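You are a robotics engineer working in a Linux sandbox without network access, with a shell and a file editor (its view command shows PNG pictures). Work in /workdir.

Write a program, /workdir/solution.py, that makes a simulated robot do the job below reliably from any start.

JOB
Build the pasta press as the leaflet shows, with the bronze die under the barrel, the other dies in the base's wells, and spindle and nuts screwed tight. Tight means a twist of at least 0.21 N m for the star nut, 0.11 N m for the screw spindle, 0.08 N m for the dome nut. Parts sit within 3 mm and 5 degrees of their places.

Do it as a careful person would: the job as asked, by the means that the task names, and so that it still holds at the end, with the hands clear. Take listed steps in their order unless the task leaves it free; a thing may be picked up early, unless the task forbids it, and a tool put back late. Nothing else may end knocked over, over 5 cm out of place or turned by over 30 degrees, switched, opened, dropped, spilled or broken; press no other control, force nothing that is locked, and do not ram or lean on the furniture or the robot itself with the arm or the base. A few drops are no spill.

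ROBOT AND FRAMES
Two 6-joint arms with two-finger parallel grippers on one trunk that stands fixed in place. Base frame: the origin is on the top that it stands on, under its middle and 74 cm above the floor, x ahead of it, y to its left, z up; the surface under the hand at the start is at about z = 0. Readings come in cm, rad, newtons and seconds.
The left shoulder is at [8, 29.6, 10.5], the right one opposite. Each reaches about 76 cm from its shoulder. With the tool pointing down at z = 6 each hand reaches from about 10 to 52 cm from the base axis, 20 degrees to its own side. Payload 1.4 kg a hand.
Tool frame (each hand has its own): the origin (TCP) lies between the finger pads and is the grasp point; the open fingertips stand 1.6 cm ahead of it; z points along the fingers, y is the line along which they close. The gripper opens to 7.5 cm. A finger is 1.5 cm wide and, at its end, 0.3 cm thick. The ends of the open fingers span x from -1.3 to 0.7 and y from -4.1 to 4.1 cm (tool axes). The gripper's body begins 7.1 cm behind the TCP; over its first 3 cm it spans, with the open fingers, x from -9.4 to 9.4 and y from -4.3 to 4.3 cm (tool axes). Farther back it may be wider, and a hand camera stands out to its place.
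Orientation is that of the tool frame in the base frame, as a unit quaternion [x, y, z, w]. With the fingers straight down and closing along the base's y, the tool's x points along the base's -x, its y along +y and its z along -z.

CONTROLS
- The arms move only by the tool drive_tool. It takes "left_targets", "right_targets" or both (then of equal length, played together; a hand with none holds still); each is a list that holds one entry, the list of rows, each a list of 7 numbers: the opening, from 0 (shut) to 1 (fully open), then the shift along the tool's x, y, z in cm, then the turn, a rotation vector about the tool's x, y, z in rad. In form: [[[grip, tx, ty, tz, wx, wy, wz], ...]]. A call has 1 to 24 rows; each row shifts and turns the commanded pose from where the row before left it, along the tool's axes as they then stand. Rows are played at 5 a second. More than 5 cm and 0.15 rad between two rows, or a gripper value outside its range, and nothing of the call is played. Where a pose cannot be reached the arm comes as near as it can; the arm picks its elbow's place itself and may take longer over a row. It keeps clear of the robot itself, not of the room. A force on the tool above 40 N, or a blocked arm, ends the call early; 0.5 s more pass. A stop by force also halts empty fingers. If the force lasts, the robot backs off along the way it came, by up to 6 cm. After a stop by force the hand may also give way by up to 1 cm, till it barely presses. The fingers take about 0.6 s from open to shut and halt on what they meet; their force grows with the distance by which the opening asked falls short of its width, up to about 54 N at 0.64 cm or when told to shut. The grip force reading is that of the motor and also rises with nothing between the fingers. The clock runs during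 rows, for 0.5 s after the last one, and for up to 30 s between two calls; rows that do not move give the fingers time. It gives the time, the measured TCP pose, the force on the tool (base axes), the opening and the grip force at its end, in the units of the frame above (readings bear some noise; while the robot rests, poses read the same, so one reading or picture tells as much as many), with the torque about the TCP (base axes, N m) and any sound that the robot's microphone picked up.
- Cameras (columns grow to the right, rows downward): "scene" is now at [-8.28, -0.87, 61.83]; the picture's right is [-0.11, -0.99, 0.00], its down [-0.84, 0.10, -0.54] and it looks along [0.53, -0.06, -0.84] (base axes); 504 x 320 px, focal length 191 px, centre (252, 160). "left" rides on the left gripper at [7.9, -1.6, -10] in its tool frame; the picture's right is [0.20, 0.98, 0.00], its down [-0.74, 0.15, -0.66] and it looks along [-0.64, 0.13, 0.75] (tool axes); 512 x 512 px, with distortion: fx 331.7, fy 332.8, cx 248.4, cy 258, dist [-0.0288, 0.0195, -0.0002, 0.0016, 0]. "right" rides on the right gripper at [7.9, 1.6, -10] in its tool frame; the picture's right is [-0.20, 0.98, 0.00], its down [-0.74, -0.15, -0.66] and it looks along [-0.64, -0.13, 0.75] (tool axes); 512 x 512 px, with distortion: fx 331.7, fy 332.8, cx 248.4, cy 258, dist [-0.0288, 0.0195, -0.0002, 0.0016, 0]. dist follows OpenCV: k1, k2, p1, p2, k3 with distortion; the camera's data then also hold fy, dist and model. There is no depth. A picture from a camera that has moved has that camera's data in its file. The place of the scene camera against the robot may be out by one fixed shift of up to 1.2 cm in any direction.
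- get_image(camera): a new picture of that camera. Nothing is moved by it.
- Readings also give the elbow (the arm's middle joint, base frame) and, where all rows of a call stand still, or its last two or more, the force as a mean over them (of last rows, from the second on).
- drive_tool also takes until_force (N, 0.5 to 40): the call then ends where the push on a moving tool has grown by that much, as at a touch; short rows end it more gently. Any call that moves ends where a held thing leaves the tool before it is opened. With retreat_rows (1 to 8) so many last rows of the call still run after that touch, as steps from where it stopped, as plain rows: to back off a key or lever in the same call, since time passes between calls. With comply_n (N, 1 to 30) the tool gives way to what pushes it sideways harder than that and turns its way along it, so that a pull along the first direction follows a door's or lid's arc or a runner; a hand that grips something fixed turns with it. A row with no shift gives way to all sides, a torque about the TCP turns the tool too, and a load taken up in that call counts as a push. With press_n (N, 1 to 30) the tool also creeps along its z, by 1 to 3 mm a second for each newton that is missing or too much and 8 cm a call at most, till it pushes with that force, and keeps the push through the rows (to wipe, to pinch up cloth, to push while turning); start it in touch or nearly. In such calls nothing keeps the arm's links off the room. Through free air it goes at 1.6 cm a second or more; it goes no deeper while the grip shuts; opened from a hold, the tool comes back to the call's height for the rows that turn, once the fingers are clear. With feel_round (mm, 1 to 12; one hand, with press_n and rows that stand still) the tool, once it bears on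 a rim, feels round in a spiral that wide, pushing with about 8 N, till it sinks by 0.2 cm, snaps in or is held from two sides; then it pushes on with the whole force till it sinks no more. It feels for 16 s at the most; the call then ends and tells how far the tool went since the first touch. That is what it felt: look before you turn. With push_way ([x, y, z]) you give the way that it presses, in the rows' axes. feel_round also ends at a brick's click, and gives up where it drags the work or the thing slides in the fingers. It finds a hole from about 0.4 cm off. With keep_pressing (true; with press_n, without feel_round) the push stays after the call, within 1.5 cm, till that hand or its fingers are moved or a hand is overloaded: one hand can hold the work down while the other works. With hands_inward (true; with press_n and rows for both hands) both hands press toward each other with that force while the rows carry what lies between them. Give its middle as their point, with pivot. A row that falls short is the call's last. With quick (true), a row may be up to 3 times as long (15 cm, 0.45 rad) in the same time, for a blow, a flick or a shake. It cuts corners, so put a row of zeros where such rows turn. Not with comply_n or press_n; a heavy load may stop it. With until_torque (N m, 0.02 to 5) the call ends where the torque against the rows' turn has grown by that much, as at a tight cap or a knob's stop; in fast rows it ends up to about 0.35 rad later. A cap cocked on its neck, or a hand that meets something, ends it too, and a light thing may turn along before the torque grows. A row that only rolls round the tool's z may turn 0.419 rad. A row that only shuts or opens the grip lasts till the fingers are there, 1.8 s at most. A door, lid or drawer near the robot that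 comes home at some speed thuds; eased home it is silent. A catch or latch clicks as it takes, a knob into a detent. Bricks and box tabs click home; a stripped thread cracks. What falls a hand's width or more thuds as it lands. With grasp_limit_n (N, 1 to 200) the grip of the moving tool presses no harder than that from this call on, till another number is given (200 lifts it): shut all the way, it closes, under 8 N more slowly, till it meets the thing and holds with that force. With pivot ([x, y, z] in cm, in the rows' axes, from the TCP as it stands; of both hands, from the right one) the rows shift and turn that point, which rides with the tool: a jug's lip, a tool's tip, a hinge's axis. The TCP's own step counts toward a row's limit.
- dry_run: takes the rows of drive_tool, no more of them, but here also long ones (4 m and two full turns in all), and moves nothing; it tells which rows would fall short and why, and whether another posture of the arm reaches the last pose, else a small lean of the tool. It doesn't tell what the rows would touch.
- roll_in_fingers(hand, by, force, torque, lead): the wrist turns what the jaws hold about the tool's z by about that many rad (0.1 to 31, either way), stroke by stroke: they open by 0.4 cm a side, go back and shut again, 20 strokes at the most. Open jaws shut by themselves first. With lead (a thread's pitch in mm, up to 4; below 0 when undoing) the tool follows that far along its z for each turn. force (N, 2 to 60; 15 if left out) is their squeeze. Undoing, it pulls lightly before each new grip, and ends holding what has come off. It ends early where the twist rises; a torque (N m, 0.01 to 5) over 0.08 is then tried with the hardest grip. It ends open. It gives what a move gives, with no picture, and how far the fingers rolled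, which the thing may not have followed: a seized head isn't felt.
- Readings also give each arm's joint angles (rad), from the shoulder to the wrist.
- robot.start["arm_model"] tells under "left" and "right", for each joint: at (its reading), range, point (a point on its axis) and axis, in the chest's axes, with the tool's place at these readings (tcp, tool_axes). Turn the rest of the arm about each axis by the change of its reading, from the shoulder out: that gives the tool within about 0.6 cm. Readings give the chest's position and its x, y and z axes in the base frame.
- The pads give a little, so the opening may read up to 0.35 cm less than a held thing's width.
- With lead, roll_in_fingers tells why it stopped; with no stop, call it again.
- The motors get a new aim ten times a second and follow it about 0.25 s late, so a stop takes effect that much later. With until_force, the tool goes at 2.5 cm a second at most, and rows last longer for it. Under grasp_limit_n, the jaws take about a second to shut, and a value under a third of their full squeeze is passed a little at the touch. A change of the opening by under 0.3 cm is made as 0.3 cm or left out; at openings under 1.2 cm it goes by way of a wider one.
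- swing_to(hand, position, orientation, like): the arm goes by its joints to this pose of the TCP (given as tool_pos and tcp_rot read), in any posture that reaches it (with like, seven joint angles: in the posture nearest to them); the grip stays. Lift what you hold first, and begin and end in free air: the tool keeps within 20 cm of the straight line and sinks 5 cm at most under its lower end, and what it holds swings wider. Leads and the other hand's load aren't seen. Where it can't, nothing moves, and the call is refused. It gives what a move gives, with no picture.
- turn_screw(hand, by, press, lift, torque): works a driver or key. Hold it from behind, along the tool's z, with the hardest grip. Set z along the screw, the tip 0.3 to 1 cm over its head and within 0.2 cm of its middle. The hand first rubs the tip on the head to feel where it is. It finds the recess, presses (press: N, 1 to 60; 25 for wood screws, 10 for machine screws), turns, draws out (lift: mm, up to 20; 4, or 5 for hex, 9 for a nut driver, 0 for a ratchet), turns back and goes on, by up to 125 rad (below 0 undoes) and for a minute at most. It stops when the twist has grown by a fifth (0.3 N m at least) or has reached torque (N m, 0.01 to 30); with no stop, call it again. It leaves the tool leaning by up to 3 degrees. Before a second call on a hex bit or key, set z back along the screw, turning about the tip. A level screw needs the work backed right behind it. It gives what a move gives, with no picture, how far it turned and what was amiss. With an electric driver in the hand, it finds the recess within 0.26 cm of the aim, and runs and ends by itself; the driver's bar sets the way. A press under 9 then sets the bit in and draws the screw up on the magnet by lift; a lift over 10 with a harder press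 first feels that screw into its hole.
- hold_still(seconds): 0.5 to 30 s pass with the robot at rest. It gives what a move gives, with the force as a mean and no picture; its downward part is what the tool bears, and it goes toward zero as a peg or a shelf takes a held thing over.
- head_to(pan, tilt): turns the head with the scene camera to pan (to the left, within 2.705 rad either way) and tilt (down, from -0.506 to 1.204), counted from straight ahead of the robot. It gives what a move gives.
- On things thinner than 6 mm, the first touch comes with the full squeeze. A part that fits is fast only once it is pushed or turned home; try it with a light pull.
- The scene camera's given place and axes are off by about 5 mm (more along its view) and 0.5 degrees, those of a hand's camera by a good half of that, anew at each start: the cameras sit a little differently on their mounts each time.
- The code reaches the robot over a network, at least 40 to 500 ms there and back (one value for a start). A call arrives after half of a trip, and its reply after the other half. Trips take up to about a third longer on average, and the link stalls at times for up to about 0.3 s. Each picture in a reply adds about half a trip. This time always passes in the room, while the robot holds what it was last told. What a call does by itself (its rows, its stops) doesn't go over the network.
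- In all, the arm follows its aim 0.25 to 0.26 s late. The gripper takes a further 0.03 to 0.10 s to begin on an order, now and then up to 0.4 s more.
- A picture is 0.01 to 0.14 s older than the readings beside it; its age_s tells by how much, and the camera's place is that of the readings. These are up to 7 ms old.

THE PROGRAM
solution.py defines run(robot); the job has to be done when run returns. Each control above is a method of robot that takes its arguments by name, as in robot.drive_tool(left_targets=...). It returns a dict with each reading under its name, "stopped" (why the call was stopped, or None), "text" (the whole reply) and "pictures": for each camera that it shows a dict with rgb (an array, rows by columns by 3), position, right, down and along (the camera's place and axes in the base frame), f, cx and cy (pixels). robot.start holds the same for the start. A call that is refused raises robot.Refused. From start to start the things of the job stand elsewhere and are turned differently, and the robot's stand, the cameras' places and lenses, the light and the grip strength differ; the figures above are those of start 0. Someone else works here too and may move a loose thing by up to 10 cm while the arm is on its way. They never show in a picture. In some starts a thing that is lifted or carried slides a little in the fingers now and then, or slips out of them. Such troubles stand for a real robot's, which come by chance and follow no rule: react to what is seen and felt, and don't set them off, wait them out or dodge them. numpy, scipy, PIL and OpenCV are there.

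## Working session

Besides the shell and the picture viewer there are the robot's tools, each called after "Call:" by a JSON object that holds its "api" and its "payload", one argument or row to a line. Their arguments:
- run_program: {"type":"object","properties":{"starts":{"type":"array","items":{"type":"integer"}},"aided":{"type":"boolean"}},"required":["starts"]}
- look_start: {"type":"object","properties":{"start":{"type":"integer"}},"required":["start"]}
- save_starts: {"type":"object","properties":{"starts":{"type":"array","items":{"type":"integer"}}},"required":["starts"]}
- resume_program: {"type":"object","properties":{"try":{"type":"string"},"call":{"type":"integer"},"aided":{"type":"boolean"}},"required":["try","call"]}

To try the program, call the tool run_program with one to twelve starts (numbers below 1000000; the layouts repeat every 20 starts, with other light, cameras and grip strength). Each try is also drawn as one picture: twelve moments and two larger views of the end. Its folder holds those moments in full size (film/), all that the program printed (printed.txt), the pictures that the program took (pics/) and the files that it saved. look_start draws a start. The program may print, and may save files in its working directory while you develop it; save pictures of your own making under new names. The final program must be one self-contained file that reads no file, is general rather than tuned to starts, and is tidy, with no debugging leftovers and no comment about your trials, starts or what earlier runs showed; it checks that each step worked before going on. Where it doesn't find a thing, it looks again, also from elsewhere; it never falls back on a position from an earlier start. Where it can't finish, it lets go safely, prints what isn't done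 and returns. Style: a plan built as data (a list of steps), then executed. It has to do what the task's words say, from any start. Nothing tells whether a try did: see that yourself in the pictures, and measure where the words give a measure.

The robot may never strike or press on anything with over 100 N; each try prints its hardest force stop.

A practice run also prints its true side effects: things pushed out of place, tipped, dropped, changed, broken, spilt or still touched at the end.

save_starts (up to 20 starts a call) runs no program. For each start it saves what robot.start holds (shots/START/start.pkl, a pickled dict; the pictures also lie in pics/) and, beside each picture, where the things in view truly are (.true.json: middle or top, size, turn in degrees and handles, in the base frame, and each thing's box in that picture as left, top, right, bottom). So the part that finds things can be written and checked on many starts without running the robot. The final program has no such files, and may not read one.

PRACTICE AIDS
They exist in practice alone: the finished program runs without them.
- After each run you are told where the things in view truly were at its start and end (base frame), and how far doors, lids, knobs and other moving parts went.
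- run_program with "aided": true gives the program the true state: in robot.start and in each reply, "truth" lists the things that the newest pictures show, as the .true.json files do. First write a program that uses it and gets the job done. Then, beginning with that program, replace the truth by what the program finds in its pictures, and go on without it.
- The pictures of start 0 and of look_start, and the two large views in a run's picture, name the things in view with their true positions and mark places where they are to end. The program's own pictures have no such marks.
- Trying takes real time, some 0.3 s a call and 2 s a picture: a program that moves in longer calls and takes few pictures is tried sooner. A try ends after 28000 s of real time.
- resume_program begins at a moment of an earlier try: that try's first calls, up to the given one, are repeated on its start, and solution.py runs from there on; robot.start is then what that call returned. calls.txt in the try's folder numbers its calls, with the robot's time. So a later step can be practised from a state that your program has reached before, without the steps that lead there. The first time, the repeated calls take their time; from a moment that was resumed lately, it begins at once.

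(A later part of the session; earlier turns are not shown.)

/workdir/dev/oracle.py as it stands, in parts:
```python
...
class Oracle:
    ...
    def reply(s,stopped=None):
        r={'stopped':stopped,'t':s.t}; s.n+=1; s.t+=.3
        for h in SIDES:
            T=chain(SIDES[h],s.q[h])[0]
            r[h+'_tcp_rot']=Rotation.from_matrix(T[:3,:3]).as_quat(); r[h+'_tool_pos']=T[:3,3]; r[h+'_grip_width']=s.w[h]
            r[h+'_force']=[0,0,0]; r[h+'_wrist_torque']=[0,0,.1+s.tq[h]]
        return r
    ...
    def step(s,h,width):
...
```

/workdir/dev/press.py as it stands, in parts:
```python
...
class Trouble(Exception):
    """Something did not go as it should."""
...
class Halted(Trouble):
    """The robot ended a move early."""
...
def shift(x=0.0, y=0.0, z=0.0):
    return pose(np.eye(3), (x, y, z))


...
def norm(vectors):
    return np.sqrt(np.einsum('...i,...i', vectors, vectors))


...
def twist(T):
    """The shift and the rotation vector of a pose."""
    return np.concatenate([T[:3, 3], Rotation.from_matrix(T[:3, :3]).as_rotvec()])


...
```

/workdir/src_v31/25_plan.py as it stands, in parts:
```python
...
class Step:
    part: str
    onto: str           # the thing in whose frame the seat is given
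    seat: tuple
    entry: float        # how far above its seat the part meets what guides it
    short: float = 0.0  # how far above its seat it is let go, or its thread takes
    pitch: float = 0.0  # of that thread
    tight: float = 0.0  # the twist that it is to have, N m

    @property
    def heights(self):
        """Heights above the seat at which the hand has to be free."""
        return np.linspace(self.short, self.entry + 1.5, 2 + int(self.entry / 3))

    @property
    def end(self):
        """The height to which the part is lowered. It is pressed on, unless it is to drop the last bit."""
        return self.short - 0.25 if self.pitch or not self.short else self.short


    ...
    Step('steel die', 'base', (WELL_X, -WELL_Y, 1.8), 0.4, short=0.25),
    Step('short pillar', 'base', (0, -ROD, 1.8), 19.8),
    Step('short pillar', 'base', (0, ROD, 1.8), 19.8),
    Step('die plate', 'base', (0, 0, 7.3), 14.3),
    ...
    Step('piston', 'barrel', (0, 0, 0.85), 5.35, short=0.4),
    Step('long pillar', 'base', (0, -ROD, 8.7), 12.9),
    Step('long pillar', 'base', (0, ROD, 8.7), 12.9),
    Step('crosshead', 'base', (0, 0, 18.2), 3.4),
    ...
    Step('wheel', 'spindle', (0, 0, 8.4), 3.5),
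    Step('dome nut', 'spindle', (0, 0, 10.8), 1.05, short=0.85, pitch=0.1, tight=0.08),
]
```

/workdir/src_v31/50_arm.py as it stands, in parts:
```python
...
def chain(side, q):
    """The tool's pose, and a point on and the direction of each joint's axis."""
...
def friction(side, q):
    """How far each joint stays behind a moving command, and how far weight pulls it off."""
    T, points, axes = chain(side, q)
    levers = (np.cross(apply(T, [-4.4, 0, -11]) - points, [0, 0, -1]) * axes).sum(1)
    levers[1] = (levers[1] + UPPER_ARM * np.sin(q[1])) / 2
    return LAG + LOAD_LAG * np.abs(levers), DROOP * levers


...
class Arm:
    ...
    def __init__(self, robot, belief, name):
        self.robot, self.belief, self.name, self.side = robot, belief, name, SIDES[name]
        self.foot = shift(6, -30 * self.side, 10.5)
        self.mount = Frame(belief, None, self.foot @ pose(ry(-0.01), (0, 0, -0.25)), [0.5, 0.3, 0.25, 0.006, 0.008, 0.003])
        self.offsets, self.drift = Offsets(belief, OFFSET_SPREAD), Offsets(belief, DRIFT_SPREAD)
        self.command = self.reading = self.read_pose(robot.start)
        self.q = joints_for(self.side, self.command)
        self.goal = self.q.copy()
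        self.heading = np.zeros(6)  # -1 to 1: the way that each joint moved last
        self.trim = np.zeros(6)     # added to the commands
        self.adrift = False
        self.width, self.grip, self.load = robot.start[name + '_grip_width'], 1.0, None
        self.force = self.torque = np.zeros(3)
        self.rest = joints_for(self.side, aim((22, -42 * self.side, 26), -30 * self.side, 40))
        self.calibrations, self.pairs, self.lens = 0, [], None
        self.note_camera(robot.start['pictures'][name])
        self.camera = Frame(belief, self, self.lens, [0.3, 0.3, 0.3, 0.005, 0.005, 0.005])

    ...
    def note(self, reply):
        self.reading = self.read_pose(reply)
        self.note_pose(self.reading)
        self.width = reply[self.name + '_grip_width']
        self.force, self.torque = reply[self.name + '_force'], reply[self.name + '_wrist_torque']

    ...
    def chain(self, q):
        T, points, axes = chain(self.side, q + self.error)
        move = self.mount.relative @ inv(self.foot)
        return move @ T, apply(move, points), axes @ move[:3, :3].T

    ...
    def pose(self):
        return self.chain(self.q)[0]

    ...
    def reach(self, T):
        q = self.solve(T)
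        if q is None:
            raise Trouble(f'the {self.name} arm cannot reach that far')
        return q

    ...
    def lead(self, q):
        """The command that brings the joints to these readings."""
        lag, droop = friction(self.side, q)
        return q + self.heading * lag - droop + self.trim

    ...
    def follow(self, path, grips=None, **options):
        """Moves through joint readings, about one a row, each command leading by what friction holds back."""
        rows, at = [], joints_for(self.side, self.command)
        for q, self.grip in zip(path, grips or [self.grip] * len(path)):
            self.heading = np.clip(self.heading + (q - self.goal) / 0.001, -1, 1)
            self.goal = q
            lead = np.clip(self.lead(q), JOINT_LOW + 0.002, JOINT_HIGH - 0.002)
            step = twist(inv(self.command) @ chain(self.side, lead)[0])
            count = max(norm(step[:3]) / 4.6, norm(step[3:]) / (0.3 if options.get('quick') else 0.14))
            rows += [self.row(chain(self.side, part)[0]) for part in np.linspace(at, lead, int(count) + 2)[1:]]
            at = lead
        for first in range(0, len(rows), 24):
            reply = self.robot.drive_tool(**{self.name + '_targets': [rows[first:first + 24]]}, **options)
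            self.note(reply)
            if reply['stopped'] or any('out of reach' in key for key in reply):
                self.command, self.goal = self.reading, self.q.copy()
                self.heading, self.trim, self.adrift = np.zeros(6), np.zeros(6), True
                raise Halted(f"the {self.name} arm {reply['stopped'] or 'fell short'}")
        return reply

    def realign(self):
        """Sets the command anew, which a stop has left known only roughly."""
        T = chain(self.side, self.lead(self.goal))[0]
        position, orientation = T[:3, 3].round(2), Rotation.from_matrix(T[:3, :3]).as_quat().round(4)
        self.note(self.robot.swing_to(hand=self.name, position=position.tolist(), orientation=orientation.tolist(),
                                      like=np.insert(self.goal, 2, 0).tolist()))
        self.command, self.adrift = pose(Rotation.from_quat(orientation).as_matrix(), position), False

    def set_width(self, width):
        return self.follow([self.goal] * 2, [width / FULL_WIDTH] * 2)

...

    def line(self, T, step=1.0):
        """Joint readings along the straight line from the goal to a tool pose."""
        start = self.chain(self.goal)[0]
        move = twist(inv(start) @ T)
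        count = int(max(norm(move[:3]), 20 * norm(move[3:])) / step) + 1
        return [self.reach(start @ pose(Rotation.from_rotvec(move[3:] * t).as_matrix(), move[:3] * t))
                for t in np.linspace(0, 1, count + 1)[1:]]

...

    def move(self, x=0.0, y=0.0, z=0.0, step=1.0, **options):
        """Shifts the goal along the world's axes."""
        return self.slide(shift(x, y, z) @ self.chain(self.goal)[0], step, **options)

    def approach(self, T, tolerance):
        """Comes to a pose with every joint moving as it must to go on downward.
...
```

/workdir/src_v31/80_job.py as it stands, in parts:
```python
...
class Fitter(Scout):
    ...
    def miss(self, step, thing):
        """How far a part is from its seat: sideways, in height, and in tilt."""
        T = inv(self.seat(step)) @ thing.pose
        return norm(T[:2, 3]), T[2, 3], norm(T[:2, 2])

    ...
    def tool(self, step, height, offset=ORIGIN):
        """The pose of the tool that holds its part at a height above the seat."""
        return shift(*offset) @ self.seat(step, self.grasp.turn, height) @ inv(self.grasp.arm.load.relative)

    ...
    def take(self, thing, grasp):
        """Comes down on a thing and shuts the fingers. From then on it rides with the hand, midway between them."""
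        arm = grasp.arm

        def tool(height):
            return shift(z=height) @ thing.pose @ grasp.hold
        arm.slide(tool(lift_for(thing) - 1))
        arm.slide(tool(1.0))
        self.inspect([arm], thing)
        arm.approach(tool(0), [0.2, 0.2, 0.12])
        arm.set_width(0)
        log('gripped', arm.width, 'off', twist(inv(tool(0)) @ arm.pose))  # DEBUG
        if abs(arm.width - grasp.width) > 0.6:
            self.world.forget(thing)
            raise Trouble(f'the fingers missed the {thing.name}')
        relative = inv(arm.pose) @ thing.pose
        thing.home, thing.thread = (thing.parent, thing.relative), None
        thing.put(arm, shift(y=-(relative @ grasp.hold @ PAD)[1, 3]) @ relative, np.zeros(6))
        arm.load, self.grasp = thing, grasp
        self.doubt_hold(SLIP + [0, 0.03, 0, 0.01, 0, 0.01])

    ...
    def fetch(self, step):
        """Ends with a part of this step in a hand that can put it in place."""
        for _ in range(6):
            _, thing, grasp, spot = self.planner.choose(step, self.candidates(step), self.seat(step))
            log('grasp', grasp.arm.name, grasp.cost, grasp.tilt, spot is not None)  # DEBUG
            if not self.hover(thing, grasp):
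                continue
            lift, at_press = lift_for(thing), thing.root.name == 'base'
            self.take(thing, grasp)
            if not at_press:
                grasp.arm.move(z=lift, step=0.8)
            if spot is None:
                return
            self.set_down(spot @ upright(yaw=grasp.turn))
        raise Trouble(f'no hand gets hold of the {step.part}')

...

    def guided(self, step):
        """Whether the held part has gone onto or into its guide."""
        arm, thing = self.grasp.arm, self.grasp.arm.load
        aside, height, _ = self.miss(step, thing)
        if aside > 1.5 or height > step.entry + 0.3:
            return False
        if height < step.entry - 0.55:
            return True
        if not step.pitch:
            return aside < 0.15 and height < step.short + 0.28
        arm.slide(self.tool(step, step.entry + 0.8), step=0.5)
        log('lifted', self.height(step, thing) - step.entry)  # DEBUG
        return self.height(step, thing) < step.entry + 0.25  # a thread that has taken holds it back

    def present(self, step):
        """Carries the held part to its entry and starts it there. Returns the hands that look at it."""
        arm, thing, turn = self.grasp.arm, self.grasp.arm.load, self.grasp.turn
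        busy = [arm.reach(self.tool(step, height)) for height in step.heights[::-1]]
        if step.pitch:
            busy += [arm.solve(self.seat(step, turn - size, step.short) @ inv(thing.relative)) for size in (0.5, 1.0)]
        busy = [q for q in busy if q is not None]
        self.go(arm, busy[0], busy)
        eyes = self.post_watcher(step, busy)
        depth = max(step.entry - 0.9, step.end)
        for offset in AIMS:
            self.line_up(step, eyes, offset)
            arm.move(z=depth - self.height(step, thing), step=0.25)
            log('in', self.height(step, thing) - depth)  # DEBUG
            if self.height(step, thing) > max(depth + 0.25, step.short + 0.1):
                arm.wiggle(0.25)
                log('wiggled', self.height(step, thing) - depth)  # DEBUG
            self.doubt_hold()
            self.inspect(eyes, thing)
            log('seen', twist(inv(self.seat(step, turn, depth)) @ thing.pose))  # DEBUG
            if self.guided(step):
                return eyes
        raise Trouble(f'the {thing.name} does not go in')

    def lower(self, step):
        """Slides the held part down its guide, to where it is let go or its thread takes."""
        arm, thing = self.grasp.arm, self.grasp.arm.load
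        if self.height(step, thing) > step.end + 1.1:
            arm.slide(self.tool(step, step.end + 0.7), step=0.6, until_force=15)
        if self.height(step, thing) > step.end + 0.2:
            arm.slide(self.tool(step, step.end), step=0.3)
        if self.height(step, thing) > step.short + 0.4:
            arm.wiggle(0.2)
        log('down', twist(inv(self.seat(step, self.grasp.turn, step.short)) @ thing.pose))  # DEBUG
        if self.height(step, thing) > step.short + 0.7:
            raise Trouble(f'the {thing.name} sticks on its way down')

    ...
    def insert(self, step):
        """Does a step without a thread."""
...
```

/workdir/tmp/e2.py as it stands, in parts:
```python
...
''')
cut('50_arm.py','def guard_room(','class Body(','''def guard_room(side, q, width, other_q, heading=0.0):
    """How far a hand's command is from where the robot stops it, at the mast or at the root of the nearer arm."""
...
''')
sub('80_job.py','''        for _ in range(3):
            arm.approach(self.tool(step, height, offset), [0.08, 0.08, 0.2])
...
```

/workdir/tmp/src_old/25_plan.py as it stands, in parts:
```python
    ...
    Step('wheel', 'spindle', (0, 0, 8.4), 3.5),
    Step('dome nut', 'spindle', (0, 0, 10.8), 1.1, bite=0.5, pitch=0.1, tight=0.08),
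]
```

```bash
cd /workdir && cat src/40_belief.py
```

```text
# ---------------------------------------------------------------- what the robot believes

class Belief:
    """The joint covariance of all errors. Each owner holds six of them and takes their corrections."""

    def __init__(self):
        self.covariance, self.owners = np.zeros((0, 0)), []

    def admit(self, owner):
        self.owners.append(owner)
        self.covariance = np.pad(self.covariance, (0, 6))
        return slice(len(self.covariance) - 6, len(self.covariance))

    def save(self):
        return self.covariance.copy(), [dict(vars(owner)) for owner in self.owners]

    def restore(self, saved):
        self.covariance = saved[0].copy()
        for owner, state in zip(self.owners, saved[1]):
            vars(owner).update(state)

    def loosen(self, slot, spread, keep=1.0):
        """Scales a slot's errors by keep and adds new ones, given as six deviations or a 6 x 6 factor."""
        spread = np.diag(spread) if np.ndim(spread) == 1 else spread
        self.covariance[slot] *= keep
        self.covariance[:, slot] *= keep
        self.covariance[slot, slot] += spread @ spread.T

    def spread(self, jacobian, noise=0.0):
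        """A 6 x k factor of the covariance of a move."""
        scale = np.array([1, 1, 1, 10, 10, 10])
        values, axes = np.linalg.eigh((jacobian @ self.covariance @ jacobian.T + noise) * scale * scale[:, None])
        real = values > 1e-8
        return axes[:, real] * np.sqrt(values[real]) / scale[:, None]

    def update(self, jacobian, spread, fit):
        gain = self.covariance @ jacobian.T @ np.linalg.pinv(spread).T
        self.covariance -= gain @ (np.eye(len(fit.z)) - np.linalg.inv(fit.information)) @ gain.T
        self.covariance = (self.covariance + self.covariance.T) / 2
        for owner, error in zip(self.owners, (gain @ fit.z).reshape(-1, 6)):
            owner.correct(error)


class Frame:
    """An uncertain pose, relative to a parent (a frame or an arm) or to the table."""

    def __init__(self, belief, parent, relative, spread):
        self.belief, self.slot = belief, belief.admit(self)
        self.put(parent, relative, spread)

    def put(self, parent, relative, spread):
        self.parent, self.relative = parent, relative
        self.belief.loosen(self.slot, spread, keep=0.0)

    def loosen(self, spread):
        self.belief.loosen(self.slot, spread)

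    @property
    def pose(self):
        return self.relative if self.parent is None else self.parent.pose @ self.relative

    def jacobian(self, point):
        """How a point that rides with this frame moves with all errors."""
        J = np.zeros((6, len(self.belief.covariance))) if self.parent is None else self.parent.jacobian(point)
        J[:, self.slot] += lever(self.pose, point)
        return J

    def correct(self, error):
        self.relative = self.relative @ pose(Rotation.from_rotvec(error[3:]).as_matrix(), error[:3])


class Offsets:
    """Uncertain errors of an arm's six joint readings."""

    def __init__(self, belief, spread):
        self.values, self.slot = np.zeros(6), belief.admit(self)
        belief.loosen(self.slot, spread)

    def correct(self, error):
        self.values = self.values + error


class Thing(Frame):
    def __init__(self, belief, name):
        self.name, self.lost, self.mounted = name, True, False
        self.home = None    # the parent that it was taken from, and its pose there
        self.thread = None  # how far it still has to be screwed down, once its thread has taken
        super().__init__(belief, None, np.eye(4), np.zeros(6))

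    @property
    def kind(self):
        return KINDS[self.name]

    @property
    def middle(self):
        return apply(self.pose, [0, 0, self.kind.height / 2])

    @property
    def root(self):
        """The thing at the bottom of the pile that this one is in."""
        return self.parent.root if isinstance(self.parent, Thing) else self


def standing(kind, place, turn=0.1, height=0.02):
    """The spread of a thing that stands upright."""
    return np.diag([place, place, height, 0, 0, turn if kind.fold else 0])
```

```bash
cd /workdir && grep -v "travel\|option\|sight\|look\|slack" runs/031_start162/log.txt | sed -n 1,140p | cut -c1-200
```

```text
   6   17.4 found leaflet 0.69 [ 51.1  -22.11] -0.17
   6   17.4 found base 0.80 [31.66  6.62] -0.03
   6   17.4 found rack 0.75 [48.04 24.94] -0.07
   6   17.4 found crosshead 0.91 [16.23 23.61] -0.01
   6   17.4 found die plate 0.90 [ 19.44 -11.44] 0.69
   6   17.4 found wheel 0.82 [ 35.37 -34.88] -0.67
   6   17.4 found barrel 0.92 [ 37.72 -23.13] -0.46
   6   17.4 found piston 0.86 [ 24.89 -24.67] -0.64
   6   17.4 found bronze die 0.98 [38.8  -6.86] -0.13
   6   17.4 found white die 0.96 [ 37.46 -14.52] -0.29
   6   17.4 found steel die 0.96 [41.34 41.49] 0.71
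   6   17.4 found dome nut 0.91 [ 14.92 -25.11] -0.84
   6   17.4 found star nut 0.73 [27.69 50.18] 1.40
  17   79.4     truth barrel [ 36.9 -22.3   3.1] -> [ 30.4 -21.4   3.1] tilt 0
  24   99.9 forget barrel
  24   99.9 found barrel 0.93 [ 30.85 -21.8 ] -0.51
  24   99.9 search ['star nut'] [26. 56.  0.]
  26  107.9 found star nut 0.90 [12.38 42.14] -2.57
  26  107.9 SAVED 0 real 232 cpu 41
  26  107.9 STEP 0 white die
  26  107.9 STEP 1 steel die
  26  107.9 STEP 2 short pillar
  26  107.9 grasp left 0.37 62 False
  33  124.1    approach [ 1.25 -0.44  0.25]
  34  125.2 gripped 1.89 off [-1.0 -0.3 1.0 mm 0.0 -0.3 -0.1 deg]
  41  144.0    approach [-0.26  0.59 -3.29]
  42  146.6    approach [-0.09  0.7   0.95]
  43  149.1    approach [-0.4  -0.47  3.  ]
  45  149.1 miss [0.3 -1.1 4.3 mm -0.1 0.2 -0.0 deg] sd [0.4 0.5 0.4 mm 0.4 0.4 0.9 deg]
  46  152.8    approach [-0.   -0.94 -0.96]
  47  155.4    approach [-0.09 -1.29 -0.77]
  48  158.1    approach [0.23 0.97 0.47]
  50  158.1 miss [0.0 -0.1 1.2 mm -0.1 -0.1 -0.2 deg] sd [0.4 0.4 0.4 mm 0.3 0.3 0.9 deg]
  51  161.6 in 0.01
  53  161.6 seen [-0.0 -0.2 0.0 mm -0.1 -0.1 0.0 deg]
  54  166.6 STOPPED stopped in row 12 (left hand): the force on the tool changed by as much as was asked; the commanded pose now lies on the row's line, as far along as the tool got
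  54  166.6 TROUBLE the left arm stopped in row 12 (left hand): the force on the tool changed by as much as was asked; the commanded pose now lies on the row's line, as far along as the tool got
  54  166.6 SAVED 2 real 362 cpu 46
  56  170.7 STOPPED stopped in row 8 (left hand): the force on the tool changed by as much as was asked; the commanded pose now lies on the row's line, as far along as the tool got
  56  170.7 TROUBLE the left arm stopped in row 8 (left hand): the force on the tool changed by as much as was asked; the commanded pose now lies on the row's line, as far along as the tool got
  56  170.7 SAVED 2 real 371 cpu 46
  68  201.9     truth short pillar [10.4  6.3  2.9] -> [10.2  6.5  2.8] tilt 0
  69  201.9 grasp right 0.47 62 False
  76  219.2    approach [13.52 -3.39 13.95]
  77  222.2    approach [10.25  0.32 13.83]
  78  225.1    approach [ 9.48  0.88 13.55]
  79  226.2     truth short pillar [46.3 17.9  3.6] -> [46.3 18.2  3.6] tilt 8
  79  226.2 gripped 0.32 off [-15.3 -4.4 -2.9 mm 0.6 -2.3 -1.6 deg]
  79  226.2 forget short pillar
  79  226.2 TROUBLE the fingers missed the short pillar
  79  226.2 SAVED 2 real 496 cpu 51
  83  244.1     truth short pillar [46.3 18.2  3.6] -> [46.3 17.9  3.6] tilt 0
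  85  246.4 search ['short pillar'] [47.37 17.28  3.53]
  87  255.3 grasp left 0.83 62 False
  93  272.0    approach [-0.15 -0.84  0.31]
  94  273.1 gripped 1.78 off [0.2 -0.2 -0.7 mm 0.1 0.0 -0.2 deg]
 100  292.7    approach [-1.13  1.21 -1.38]
 101  295.2    approach [ 0.23 -0.44 -0.69]
 103  295.2 miss [0.8 0.3 -1.1 mm -0.2 0.1 0.3 deg] sd [0.4 0.4 0.3 mm 0.4 0.4 0.9 deg]
 104  298.6 in 0.13
 106  298.6 seen [0.4 0.3 0.3 mm 0.3 -0.2 0.3 deg]
 109  311.2 down [0.3 0.1 -0.1 mm 0.7 -0.5 0.5 deg]
 113  316.0 check [0.01 0.01 0.  ]
 113  316.0 TRUE short pillar [ 0.02 -6.2   1.8 ] tilt 0 wanted [ 0.  -6.2  1.8]
 113  316.0 SAVED 3 real 726 cpu 67
 113  316.0 STEP 3 short pillar
 113  316.0 grasp right 0.87 62 False
 121  341.6    approach [ 6.95  1.63 -2.67]
 122  344.2    approach [ 2.85  0.42 -0.04]
 123  346.7    approach [1.38 0.06 0.43]
 124  347.8 gripped 1.89 off [0.7 -0.9 0.4 mm 0.2 0.0 0.1 deg]
 131  367.4    approach [ 7.87 -3.45 -2.54]
 132  369.9    approach [ 1.53 -1.34 -1.2 ]
 133  372.5    approach [ 0.43 -0.5  -0.17]
 135  372.5 miss [1.3 0.6 -0.9 mm -0.1 -0.0 -0.5 deg] sd [0.6 0.4 0.4 mm 0.3 0.6 0.9 deg]
 136  376.6    approach [-0.04 -0.01 -0.03]
 138  376.6 miss [1.3 0.2 -0.6 mm -0.1 -0.2 -0.2 deg] sd [0.5 0.3 0.3 mm 0.3 0.5 0.9 deg]
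 139  380.7    approach [-1.03  0.56 -1.93]
 140  383.3    approach [ 0.62 -0.19  1.36]
 141  385.8    approach [ 0.92 -0.22  0.29]
 143  385.8 miss [0.9 0.9 -0.2 mm 0.0 0.1 -0.3 deg] sd [0.5 0.3 0.3 mm 0.2 0.5 0.9 deg]
 144  389.5 in 0.03
 146  389.5 seen [-0.3 0.5 -0.2 mm 0.1 0.2 -0.3 deg]
 149  402.5 down [-1.9 0.7 0.6 mm 0.3 0.4 -0.3 deg]
 153  406.3 check [ 0.04 -0.01  0.  ]
 153  406.3 TRUE short pillar [-0.01  6.11  1.8 ] tilt 0 wanted [0.  6.2 1.8]
 153  406.3 SAVED 4 real 977 cpu 80
 153  406.3 STEP 4 die plate
 153  406.3 grasp left 0.28 45 False
 162  436.1    approach [-0.49 -0.77  0.64]
 163  437.2 gripped 1.54 off [-1.3 -0.8 -0.6 mm 0.2 -0.7 0.1 deg]
 171  460.6    approach [-2.88  0.48 -4.33]
 172  463.1    approach [-2.57  2.1  -4.11]
 173  465.7    approach [-1.78  1.84 -1.42]
 175  465.7 miss [-1.6 1.2 -2.0 mm 0.1 0.2 -0.2 deg] sd [0.3 0.3 0.3 mm 0.1 0.2 0.2 deg]
 176  469.8    approach [ 0.23 -0.36 -0.51]
 178  469.8 miss [-0.1 -0.3 -1.2 mm 0.3 0.2 -0.0 deg] sd [0.3 0.3 0.3 mm 0.1 0.1 0.2 deg]
 179  473.5 in 0.19
 181  473.5 seen [0.1 -0.2 1.3 mm -0.3 -0.3 -0.3 deg]
 183  483.3 down [1.2 -0.3 1.8 mm -0.8 -0.7 0.5 deg]
 187  487.3 check [0.02 0.   0.  ]
 187  487.3 TRUE die plate [0.  0.  7.3] tilt 0 wanted [0.  0.  7.3]
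 187  487.3 SAVED 5 real 1212 cpu 92
 187  487.3 STEP 5 bronze die
 187  487.3 STEP 6 barrel
 187  487.3 STEP 7 piston
 187  487.3 STEP 8 long pillar
 187  487.3 grasp left 0.20 55 False
 194  507.1    approach [0.53 0.43 1.5 ]
 195  509.6    approach [0.43 0.58 1.16]
 196  512.1    approach [0.15 0.61 0.56]
 197  513.5 gripped 1.85 off [-1.0 -0.2 0.2 mm -0.3 -0.3 -0.1 deg]
 204  536.2    approach [-1.43  1.36 -4.12]
 205  538.8    approach [-0.17 -0.13 -0.79]
 207  538.8 miss [-0.1 -0.5 -0.9 mm -0.0 0.2 0.4 deg] sd [0.3 0.4 0.3 mm 0.3 0.2 0.9 deg]
 208  542.8 in 0.12
 210  542.8 seen [0.2 0.1 0.5 mm 0.2 0.1 0.5 deg]
 212  552.2 down [1.1 1.0 -0.1 mm 0.4 -0.3 0.7 deg]
 216  556.2 check [ 0.05 -0.06  0.01]
 216  556.2 TRUE long pillar [ 0.12 -6.19  8.7 ] tilt 0 wanted [ 0.  -6.2  8.7]
 216  556.2 SAVED 9 real 1430 cpu 103
 216  556.2 STEP 9 long pillar
 216  556.2 grasp left 0.42 55 False
 223  574.6    approach [0.52 0.82 1.47]
 224  577.1    approach [ 0.01 -0.35  1.08]
 225  578.3 gripped 1.93 off [-1.0 -0.0 -0.1 mm -0.3 0.0 -0.1 deg]
 231  595.4    approach [-1.91  0.44 -3.01]
 232  598.0    approach [-0.4   0.48  0.16]
 234  598.0 miss [-0.6 1.4 -0.0 mm 0.5 0.4 -0.2 deg] sd [0.4 0.4 0.4 mm 0.3 0.3 0.9 deg]
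 235  602.2    approach [-0.11  0.05 -1.19]
 237  602.2 miss [0.4 0.4 -1.2 mm -0.0 -0.1 0.2 deg] sd [0.3 0.4 0.4 mm 0.2 0.2 0.9 deg]
 238  606.0 in 0.18
 240  606.0 seen [0.2 0.6 1.7 mm 0.1 -0.1 0.2 deg]
 242  615.0 down [0.8 -0.8 0.5 mm -0.2 -0.4 0.2 deg]
 246  619.1 check [ 0.05 -0.03  0.  ]
 246  619.1 TRUE long pillar [-0.01  6.21  8.7 ] tilt 0 wanted [0.  6.2 8.7]
 246  619.1 SAVED 10 real 1627 cpu 114
 246  619.1 STEP 10 crosshead
 246  619.1 grasp right 3.09 47 True
 253  649.3    approach [10.94 11.22 12.71]
```

```bash
cd /workdir && grep -v "approach\|travel\|option\|sight\|look\|slack" runs/031_start169/log.txt | tail -40 | cut -c1-200; ls runs/031_start169/st
```

```text
   8   43.1 found star nut 0.60 [13.15 48.34] -2.35
  23   97.2 search ['star nut'] [ 2. 54.  0.]
  25  103.3 found star nut 0.87 [ 6.31 45.05] -0.44
  25  103.3 SAVED 0 real 214 cpu 38
  25  103.3 STEP 0 white die
  25  103.3 STEP 1 steel die
  25  103.3 STEP 2 short pillar
  25  103.3 grasp left 1.78 62 False
  34  121.5 gripped 1.77 off [-0.2 0.4 0.4 mm 0.1 -0.6 0.1 deg]
  45  144.5 miss [-0.7 -0.6 1.0 mm 0.0 -0.0 0.0 deg] sd [0.4 0.4 0.4 mm 0.3 0.5 0.9 deg]
  46  147.2 in -0.05
  48  147.2 seen [0.5 0.4 -1.0 mm -0.1 -0.5 0.3 deg]
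  51  158.6 down [1.2 -0.7 0.6 mm -0.3 -0.6 0.5 deg]
  55  164.8 check [ 0.1  -0.01  0.  ]
  55  164.8 TRUE short pillar [ 0.13 -6.25  1.8 ] tilt 0 wanted [ 0.  -6.2  1.8]
  55  164.8 SAVED 3 real 352 cpu 43
  55  164.8 STEP 3 short pillar
  55  164.8 grasp left 2.60 58 False
  64  186.1 gripped 1.86 off [-0.5 -0.0 -0.8 mm 0.2 0.1 -0.2 deg]
  74  207.6 miss [0.4 -0.1 0.3 mm 0.1 -0.1 0.1 deg] sd [0.4 0.4 0.3 mm 0.3 0.4 0.9 deg]
  75  210.6 in 0.15
  77  210.6 seen [-0.1 0.1 1.1 mm 0.5 -0.1 0.3 deg]
  80  222.1 down [-0.8 1.0 -1.4 mm -0.1 -0.1 0.6 deg]
  85  231.2 check [0. 0. 0.]
  85  231.2 TRUE short pillar [-0.03  6.21  1.8 ] tilt 0 wanted [0.  6.2 1.8]
  85  231.2 SAVED 4 real 502 cpu 49
  85  231.2 STEP 4 die plate
  85  231.2 grasp right 1.05 45 False
  89  241.9     truth die plate [12.9 -5.9  0.7] -> [11.3 -0.8  0.7] tilt 0
  90  243.5     truth die plate [11.3 -0.8  0.7] -> [10.7  1.   0.7] tilt 0
  91  243.5 forget die plate
  91  243.5 TROUBLE the die plate is not where it should be
  91  243.5 SAVED 4 real 526 cpu 51
  95  257.9 found die plate 0.96 [9.99 1.15] 0.03
  95  257.9 TROUBLE no hand can bring the die plate to its place
  95  257.9 SAVED 4 real 557 cpu 54
  96  257.9 TROUBLE no hand can bring the die plate to its place
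  96  257.9 SAVED 4 real 566 cpu 56
  97  257.9 TROUBLE no hand can bring the die plate to its place
  97  257.9 SAVED 4 real 571 cpu 57
25.pkl
55.pkl
85.pkl
91.pkl
95.pkl
96.pkl
97.pkl
```

```bash
cd /workdir/tmp && cat t3.py && python3 t3.py 031_start162 50 70 | cut -c1-260
```

```text
"""command (tracked) against reading, per call: t3.py RUN a b"""
from looks import *
run,a,b=sys.argv[1],int(sys.argv[2]),int(sys.argv[3]); C=calls(run)
rd=lambda r,h:pose(Rotation.from_quat(r[h+'_tcp_rot']).as_matrix(),r[h+'_tool_pos']); cmd={h:rd(C[0][2],h) for h in SIDES}
for nm,kw,r,n in C[1:]:
    for h in SIDES:
        if nm=='swing_to' and kw['hand']==h: cmd[h]=pose(Rotation.from_quat(kw['orientation']).as_matrix(),kw['position']); rows=[0]
        else:
            rows=kw.get(h+'_targets',[[]])[0]
            for row in rows: cmd[h]=cmd[h]@pose(Rotation.from_rotvec(row[4:]).as_matrix(),row[1:4])
        if not rows: continue
        T=rd(r,h); q=joints_for(SIDES[h],T); qc=joints_for(SIDES[h],cmd[h])
        if a<=n<=b: print(n,nm[:5],h,len(rows),T[:3,3].round(1),'cmd-pos',(10*(cmd[h]-T)[:3,3]).round(0),'q',q.round(2),'dq',None if qc is None else (1000*(qc-q)).round(0),'F',r[h+'_force'],r[h+'_wrist_torque'],{k:v for k,v in kw.items() if k.startswith('until')},'STOP'*bool(r['stopped']),[k for k in r if 'out of' in k])
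        if r['stopped'] or any('out of' in k for k in r): cmd[h]=T
51 drive left 8 [29.7  1.8 26.5] cmd-pos [-1. -0.  5.] q [ 1.   -0.31  1.87  0.53  1.93  0.25] dq [  5. -15.  10. -21.  10.  12.] F [2.8, -3.5, 3.7] [0.09, 0.04, -0.06] {}  []
54 drive left 24 [30.2  1.8 24.6] cmd-pos [  -6.   -3. -127.] q [ 1.01 -0.4   2.13  0.22  1.97  0.24] dq [   8.  136.  310. -297.  -15.   24.] F [-0.8, 2.3, -0.2] [-0.04, -0.22, 0.04] {'until_force': 15} STOP []
55 drive left 2 [30.3  1.8 24.6] cmd-pos [-0. -1.  2.] q [ 1.01 -0.4   2.13  0.22  1.97  0.24] dq [ 1. -1. -4.  0.  0.  1.] F [-2.4, 2.9, -2.6] [-0.06, -0.25, 0.08] {}  []
56 drive left 24 [30.3  1.8 24.5] cmd-pos [  -8.   -4. -148.] q [ 1.01 -0.44  2.21  0.1   1.97  0.22] dq [   0.  204.  300. -292.  -43.   42.] F [-4.8, 4.5, -1.5] [0.04, -0.23, 0.04] {'until_force': 15} STOP []
57 drive left 2 [30.3  1.8 24.5] cmd-pos [ 0. -1.  2.] q [ 1.01 -0.44  2.21  0.1   1.97  0.22] dq [ 1. -0. -5. -0. -0.  1.] F [-3.7, 3.8, -3.5] [-0.01, -0.22, 0.06] {}  []
58 drive left 11 [30.4  1.8 29. ] cmd-pos [0. 0. 6.] q [ 1.01 -0.39  1.98  0.32  1.96  0.22] dq [-2. -6. -7. -5. -3. -5.] F [-2.7, 2.7, -5.1] [-0.07, -0.08, 0.08] {}  []
59 swing left 1 [30.4  1.8 29. ] cmd-pos [ 1. -0.  7.] q [ 1.01 -0.39  1.98  0.32  1.96  0.22] dq [ -2.  -7.  -5. -12.  -5.  -5.] F [-0.7, -1.6, -0.9] [-0.03, 0.04, 0.02] {}  []
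60 drive left 24 [22. 42. 26.] cmd-pos [-2. -3.  6.] q [-0.71 -0.58  1.77  1.27  1.45 -0.14] dq [ -6.  -9. -19.  15. -12. -11.] F [1.2, -1.5, -4.1] [0.05, -0.04, 0.07] {}  []
61 drive right 19 [ 21.7 -42.   26. ] cmd-pos [ 3. -3. -0.] q [-0.73 -0.6   1.78  1.26  1.45 -0.14] dq [ 10.   9.  -1. -11.  16.   7.] F [2.6, 0.5, 3.9] [0.13, 0.03, 0.06] {}  []
63 drive left 24 [19.8 10.7 11.8] cmd-pos [ 3. -3.  2.] q [ 1.26 -0.72  2.51  0.58  2.14  0.46] dq [  5.  -6.  13. -35.  27.  15.] F [1.3, -2.4, 2.2] [0.09, 0.01, -0.06] {}  []
64 drive left 9 [9.7 6.6 8.5] cmd-pos [ 1. -1.  0.] q [ 1.85 -0.75  2.73  0.37  2.36  0.65] dq [  1. -12.  17. -25.  15.   5.] F [0.4, -1.9, 3.0] [0.15, -0.04, -0.07] {}  []
66 drive left 4 [9.6 6.6 6. ] cmd-pos [ 1. -1. -0.] q [ 1.91 -0.74  2.89  0.13  2.46  0.63] dq [  8.   9.  13. -35.  21.  -9.] F [0.0, -0.8, 2.2] [0.1, 0.06, -0.04] {}  []
67 drive left 5 [9.6 6.3 5.6] cmd-pos [ 2.  2. -5.] q [ 1.91 -0.71  2.91  0.06  2.46  0.62] dq [  6.  13.  18. -23.  15.  -2.] F [-0.5, 2.3, 6.1] [0.61, 0.46, 0.03] {}  []
68 drive left 2 [9.6 6.3 5.6] cmd-pos [ 1.  3. -5.] q [ 1.91 -0.71  2.91  0.06  2.46  0.62] dq [  9.  16.  19. -22.  19.  -1.] F [-0.3, -0.4, -0.2] [0.02, -0.01, -0.01] {}  []
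70 drive right 24 [50.2 -8.3 28.4] cmd-pos [ 0. 13.  4.] q [ 0.28  0.26  1.23  0.66  0.96 -0.22] dq [ 19.  16. -16. -23. -26.  -9.] F [-6.9, -1.9, -4.6] [-0.08, 0.12, -0.11] {}  []
```

```bash
cd /workdir && python3 - <<'EOF'
import sys
sys.path.insert(0,'/workdir/tmp'); from ed import *
sub('25_plan.py',
"""    tight: float = 0.0  # the twist that it is to have, N m
""",
"""    tight: float = 0.0  # the twist that it is to have, N m
    draw: float = 0.0   # how far the hand holds back on the way down, as a long bore that is pushed ahead wedges
""",
"(0, -ROD, 1.8), 19.8)","(0, -ROD, 1.8), 19.8, draw=0.35)",
"(0, ROD, 1.8), 19.8)","(0, ROD, 1.8), 19.8, draw=0.35)",
"(0, -ROD, 8.7), 12.9)","(0, -ROD, 8.7), 12.9, draw=0.35)",
"(0, ROD, 8.7), 12.9)","(0, ROD, 8.7), 12.9, draw=0.35)",
"(0, 0, 10.8), 1.05,","(0, 0, 10.8), 1.1,")
cut('80_job.py',"    def guided(self, step):","    def present(",'''    def guided(self, step):
        """Whether the held part has gone onto or into its guide."""
        aside, height, _ = self.miss(step, self.grasp.arm.load)
        if height < step.entry - 0.55:
            return aside < 2
        return aside < 0.15 and height < ((step.short + step.entry) / 2 if step.pitch else step.short + 0.28)

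''')
sub('80_job.py',
"""        if self.height(step, thing) > step.end + 1.1:
            arm.slide(self.tool(step, step.end + 0.7), step=0.6, until_force=15)
""",
"""        if arm.adrift:  # a stop has left it cocked
            arm.slide(self.tool(step, self.height(step, thing) + 0.2) @ shift(z=-0.2), step=0.3)
            arm.realign()
        if self.height(step, thing) > step.end + 1.1:
            top, bottom = (self.tool(step, height) @ shift(z=-step.draw)
                           for height in (self.height(step, thing) - 0.5, step.end + 0.6))
            arm.follow(arm.line(0.6, top, bottom), until_force=15)
""",
"""        arm.approach(tool(0), [0.2, 0.2, 0.12])
""",
"""        arm.approach(tool(0), [0.2, 0.2, 0.12])
        if norm((arm.pose - tool(0))[:3, 3]) > 0.6:
            arm.adrift = True
            raise Trouble(f'the fingers do not get down to the {thing.name}')
""")
cut('50_arm.py',"    def line(self, T, step=1.0):","    def move(",'''    def line(self, step, *poses):
        """Joint readings, step cm apart, along straight lines from the goal through some poses of the tool."""
        path = []
        for start, end in zip((self.chain(self.goal)[0], *poses), poses):
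            move = twist(inv(start) @ end)
            count = int(max(norm(move[:3]), 20 * norm(move[3:])) / step) + 1
            path += [self.reach(start @ pose(Rotation.from_rotvec(move[3:] * t).as_matrix(), move[:3] * t))
                     for t in np.linspace(0, 1, count + 1)[1:]]
        return path + path[-1:]

    def slide(self, T, step=1.0):
        """Moves the tool along a straight line."""
        self.follow(self.line(step, T))

''')
sub('50_arm.py',
"""    def move(self, x=0.0, y=0.0, z=0.0, step=1.0, **options):
        \"\"\"Shifts the goal along the world's axes.\"\"\"
        return self.slide(shift(x, y, z) @ self.chain(self.goal)[0], step, **options)
""",
"""    def lift(self, height, step):
        self.slide(shift(z=height) @ self.chain(self.goal)[0], step)
""",
"""                self.command, self.goal = self.reading, self.q.copy()
                self.heading, self.trim, self.adrift = np.zeros(6), np.zeros(6), True
                raise Halted(f"the {self.name} arm {reply['stopped'] or 'fell short'}")
        return reply
""",
"""                self.halt(reply)
                self.partner.halt(reply)
                raise Halted(f"the {self.name} arm {reply['stopped'] or 'fell short'}")

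    def halt(self, reply):
        \"\"\"Notes that a stop of either arm has set the command to about where the tool is.\"\"\"
        self.note(reply)
        self.command, self.goal = self.reading, self.q.copy()
        self.heading, self.trim, self.adrift = np.zeros(6), np.zeros(6), True

    @property
    def astray(self):
        \"\"\"Whether the joints are farther from their command than friction explains.\"\"\"
        lag, droop = friction(self.side, self.q)
        return np.any(np.abs(self.lead(self.goal) + droop - self.q) > 1.3 * lag + 0.008)
""",
"        return self.follow([self.goal] * 2,","        self.follow([self.goal] * 2,",
"        self.adrift = False\n","        self.adrift, self.partner = False, None\n")
sub('80_job.py',"grasp.arm.move(z=lift, step=0.8)","grasp.arm.lift(lift, step=0.8)",
"arm.move(z=depth - self.height(step, thing), step=0.25)","arm.lift(depth - self.height(step, thing), step=0.25)")
EOF
grep -n "other(\|\.move(\|\.slide(.*until\|\.line(" src/*.py
```

```text
src/50_arm.py:364:        self.follow(self.line(step, T))
src/60_world.py:43:    def other(self, arm):
src/60_world.py:282:        return arm.body(q, FULL_WIDTH).apart(self.other(arm).body(other_q, FULL_WIDTH))
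src/60_world.py:286:        obstacles, other_q = self.obstacles(), self.other(arm).q
src/60_world.py:287:        other = self.other(arm).body(other_q, FULL_WIDTH)
src/60_world.py:407:        obstacles, best, best_q, other_q = self.obstacles(), 0.0, None, self.other(arm).q
src/60_world.py:408:        others = [self.other(arm).body(q, FULL_WIDTH) for q in busy]
src/70_planner.py:60:            guard = guard_room(arm.side, q, width, self.world.other(arm).rest, np.sign(readings[0] - readings[-1]))
src/75_scout.py:28:        world, other = self.world, self.world.other(arm)
src/75_scout.py:73:                                           spared, [world.other(arm).q]))
src/80_job.py:120:        watcher, skin = world.other(arm), arm.load.kind.skin[arm.load.kind.skin[:, 2] < 2.5]
src/80_job.py:194:            arm.follow(arm.line(0.6, top, bottom), until_force=15)
```

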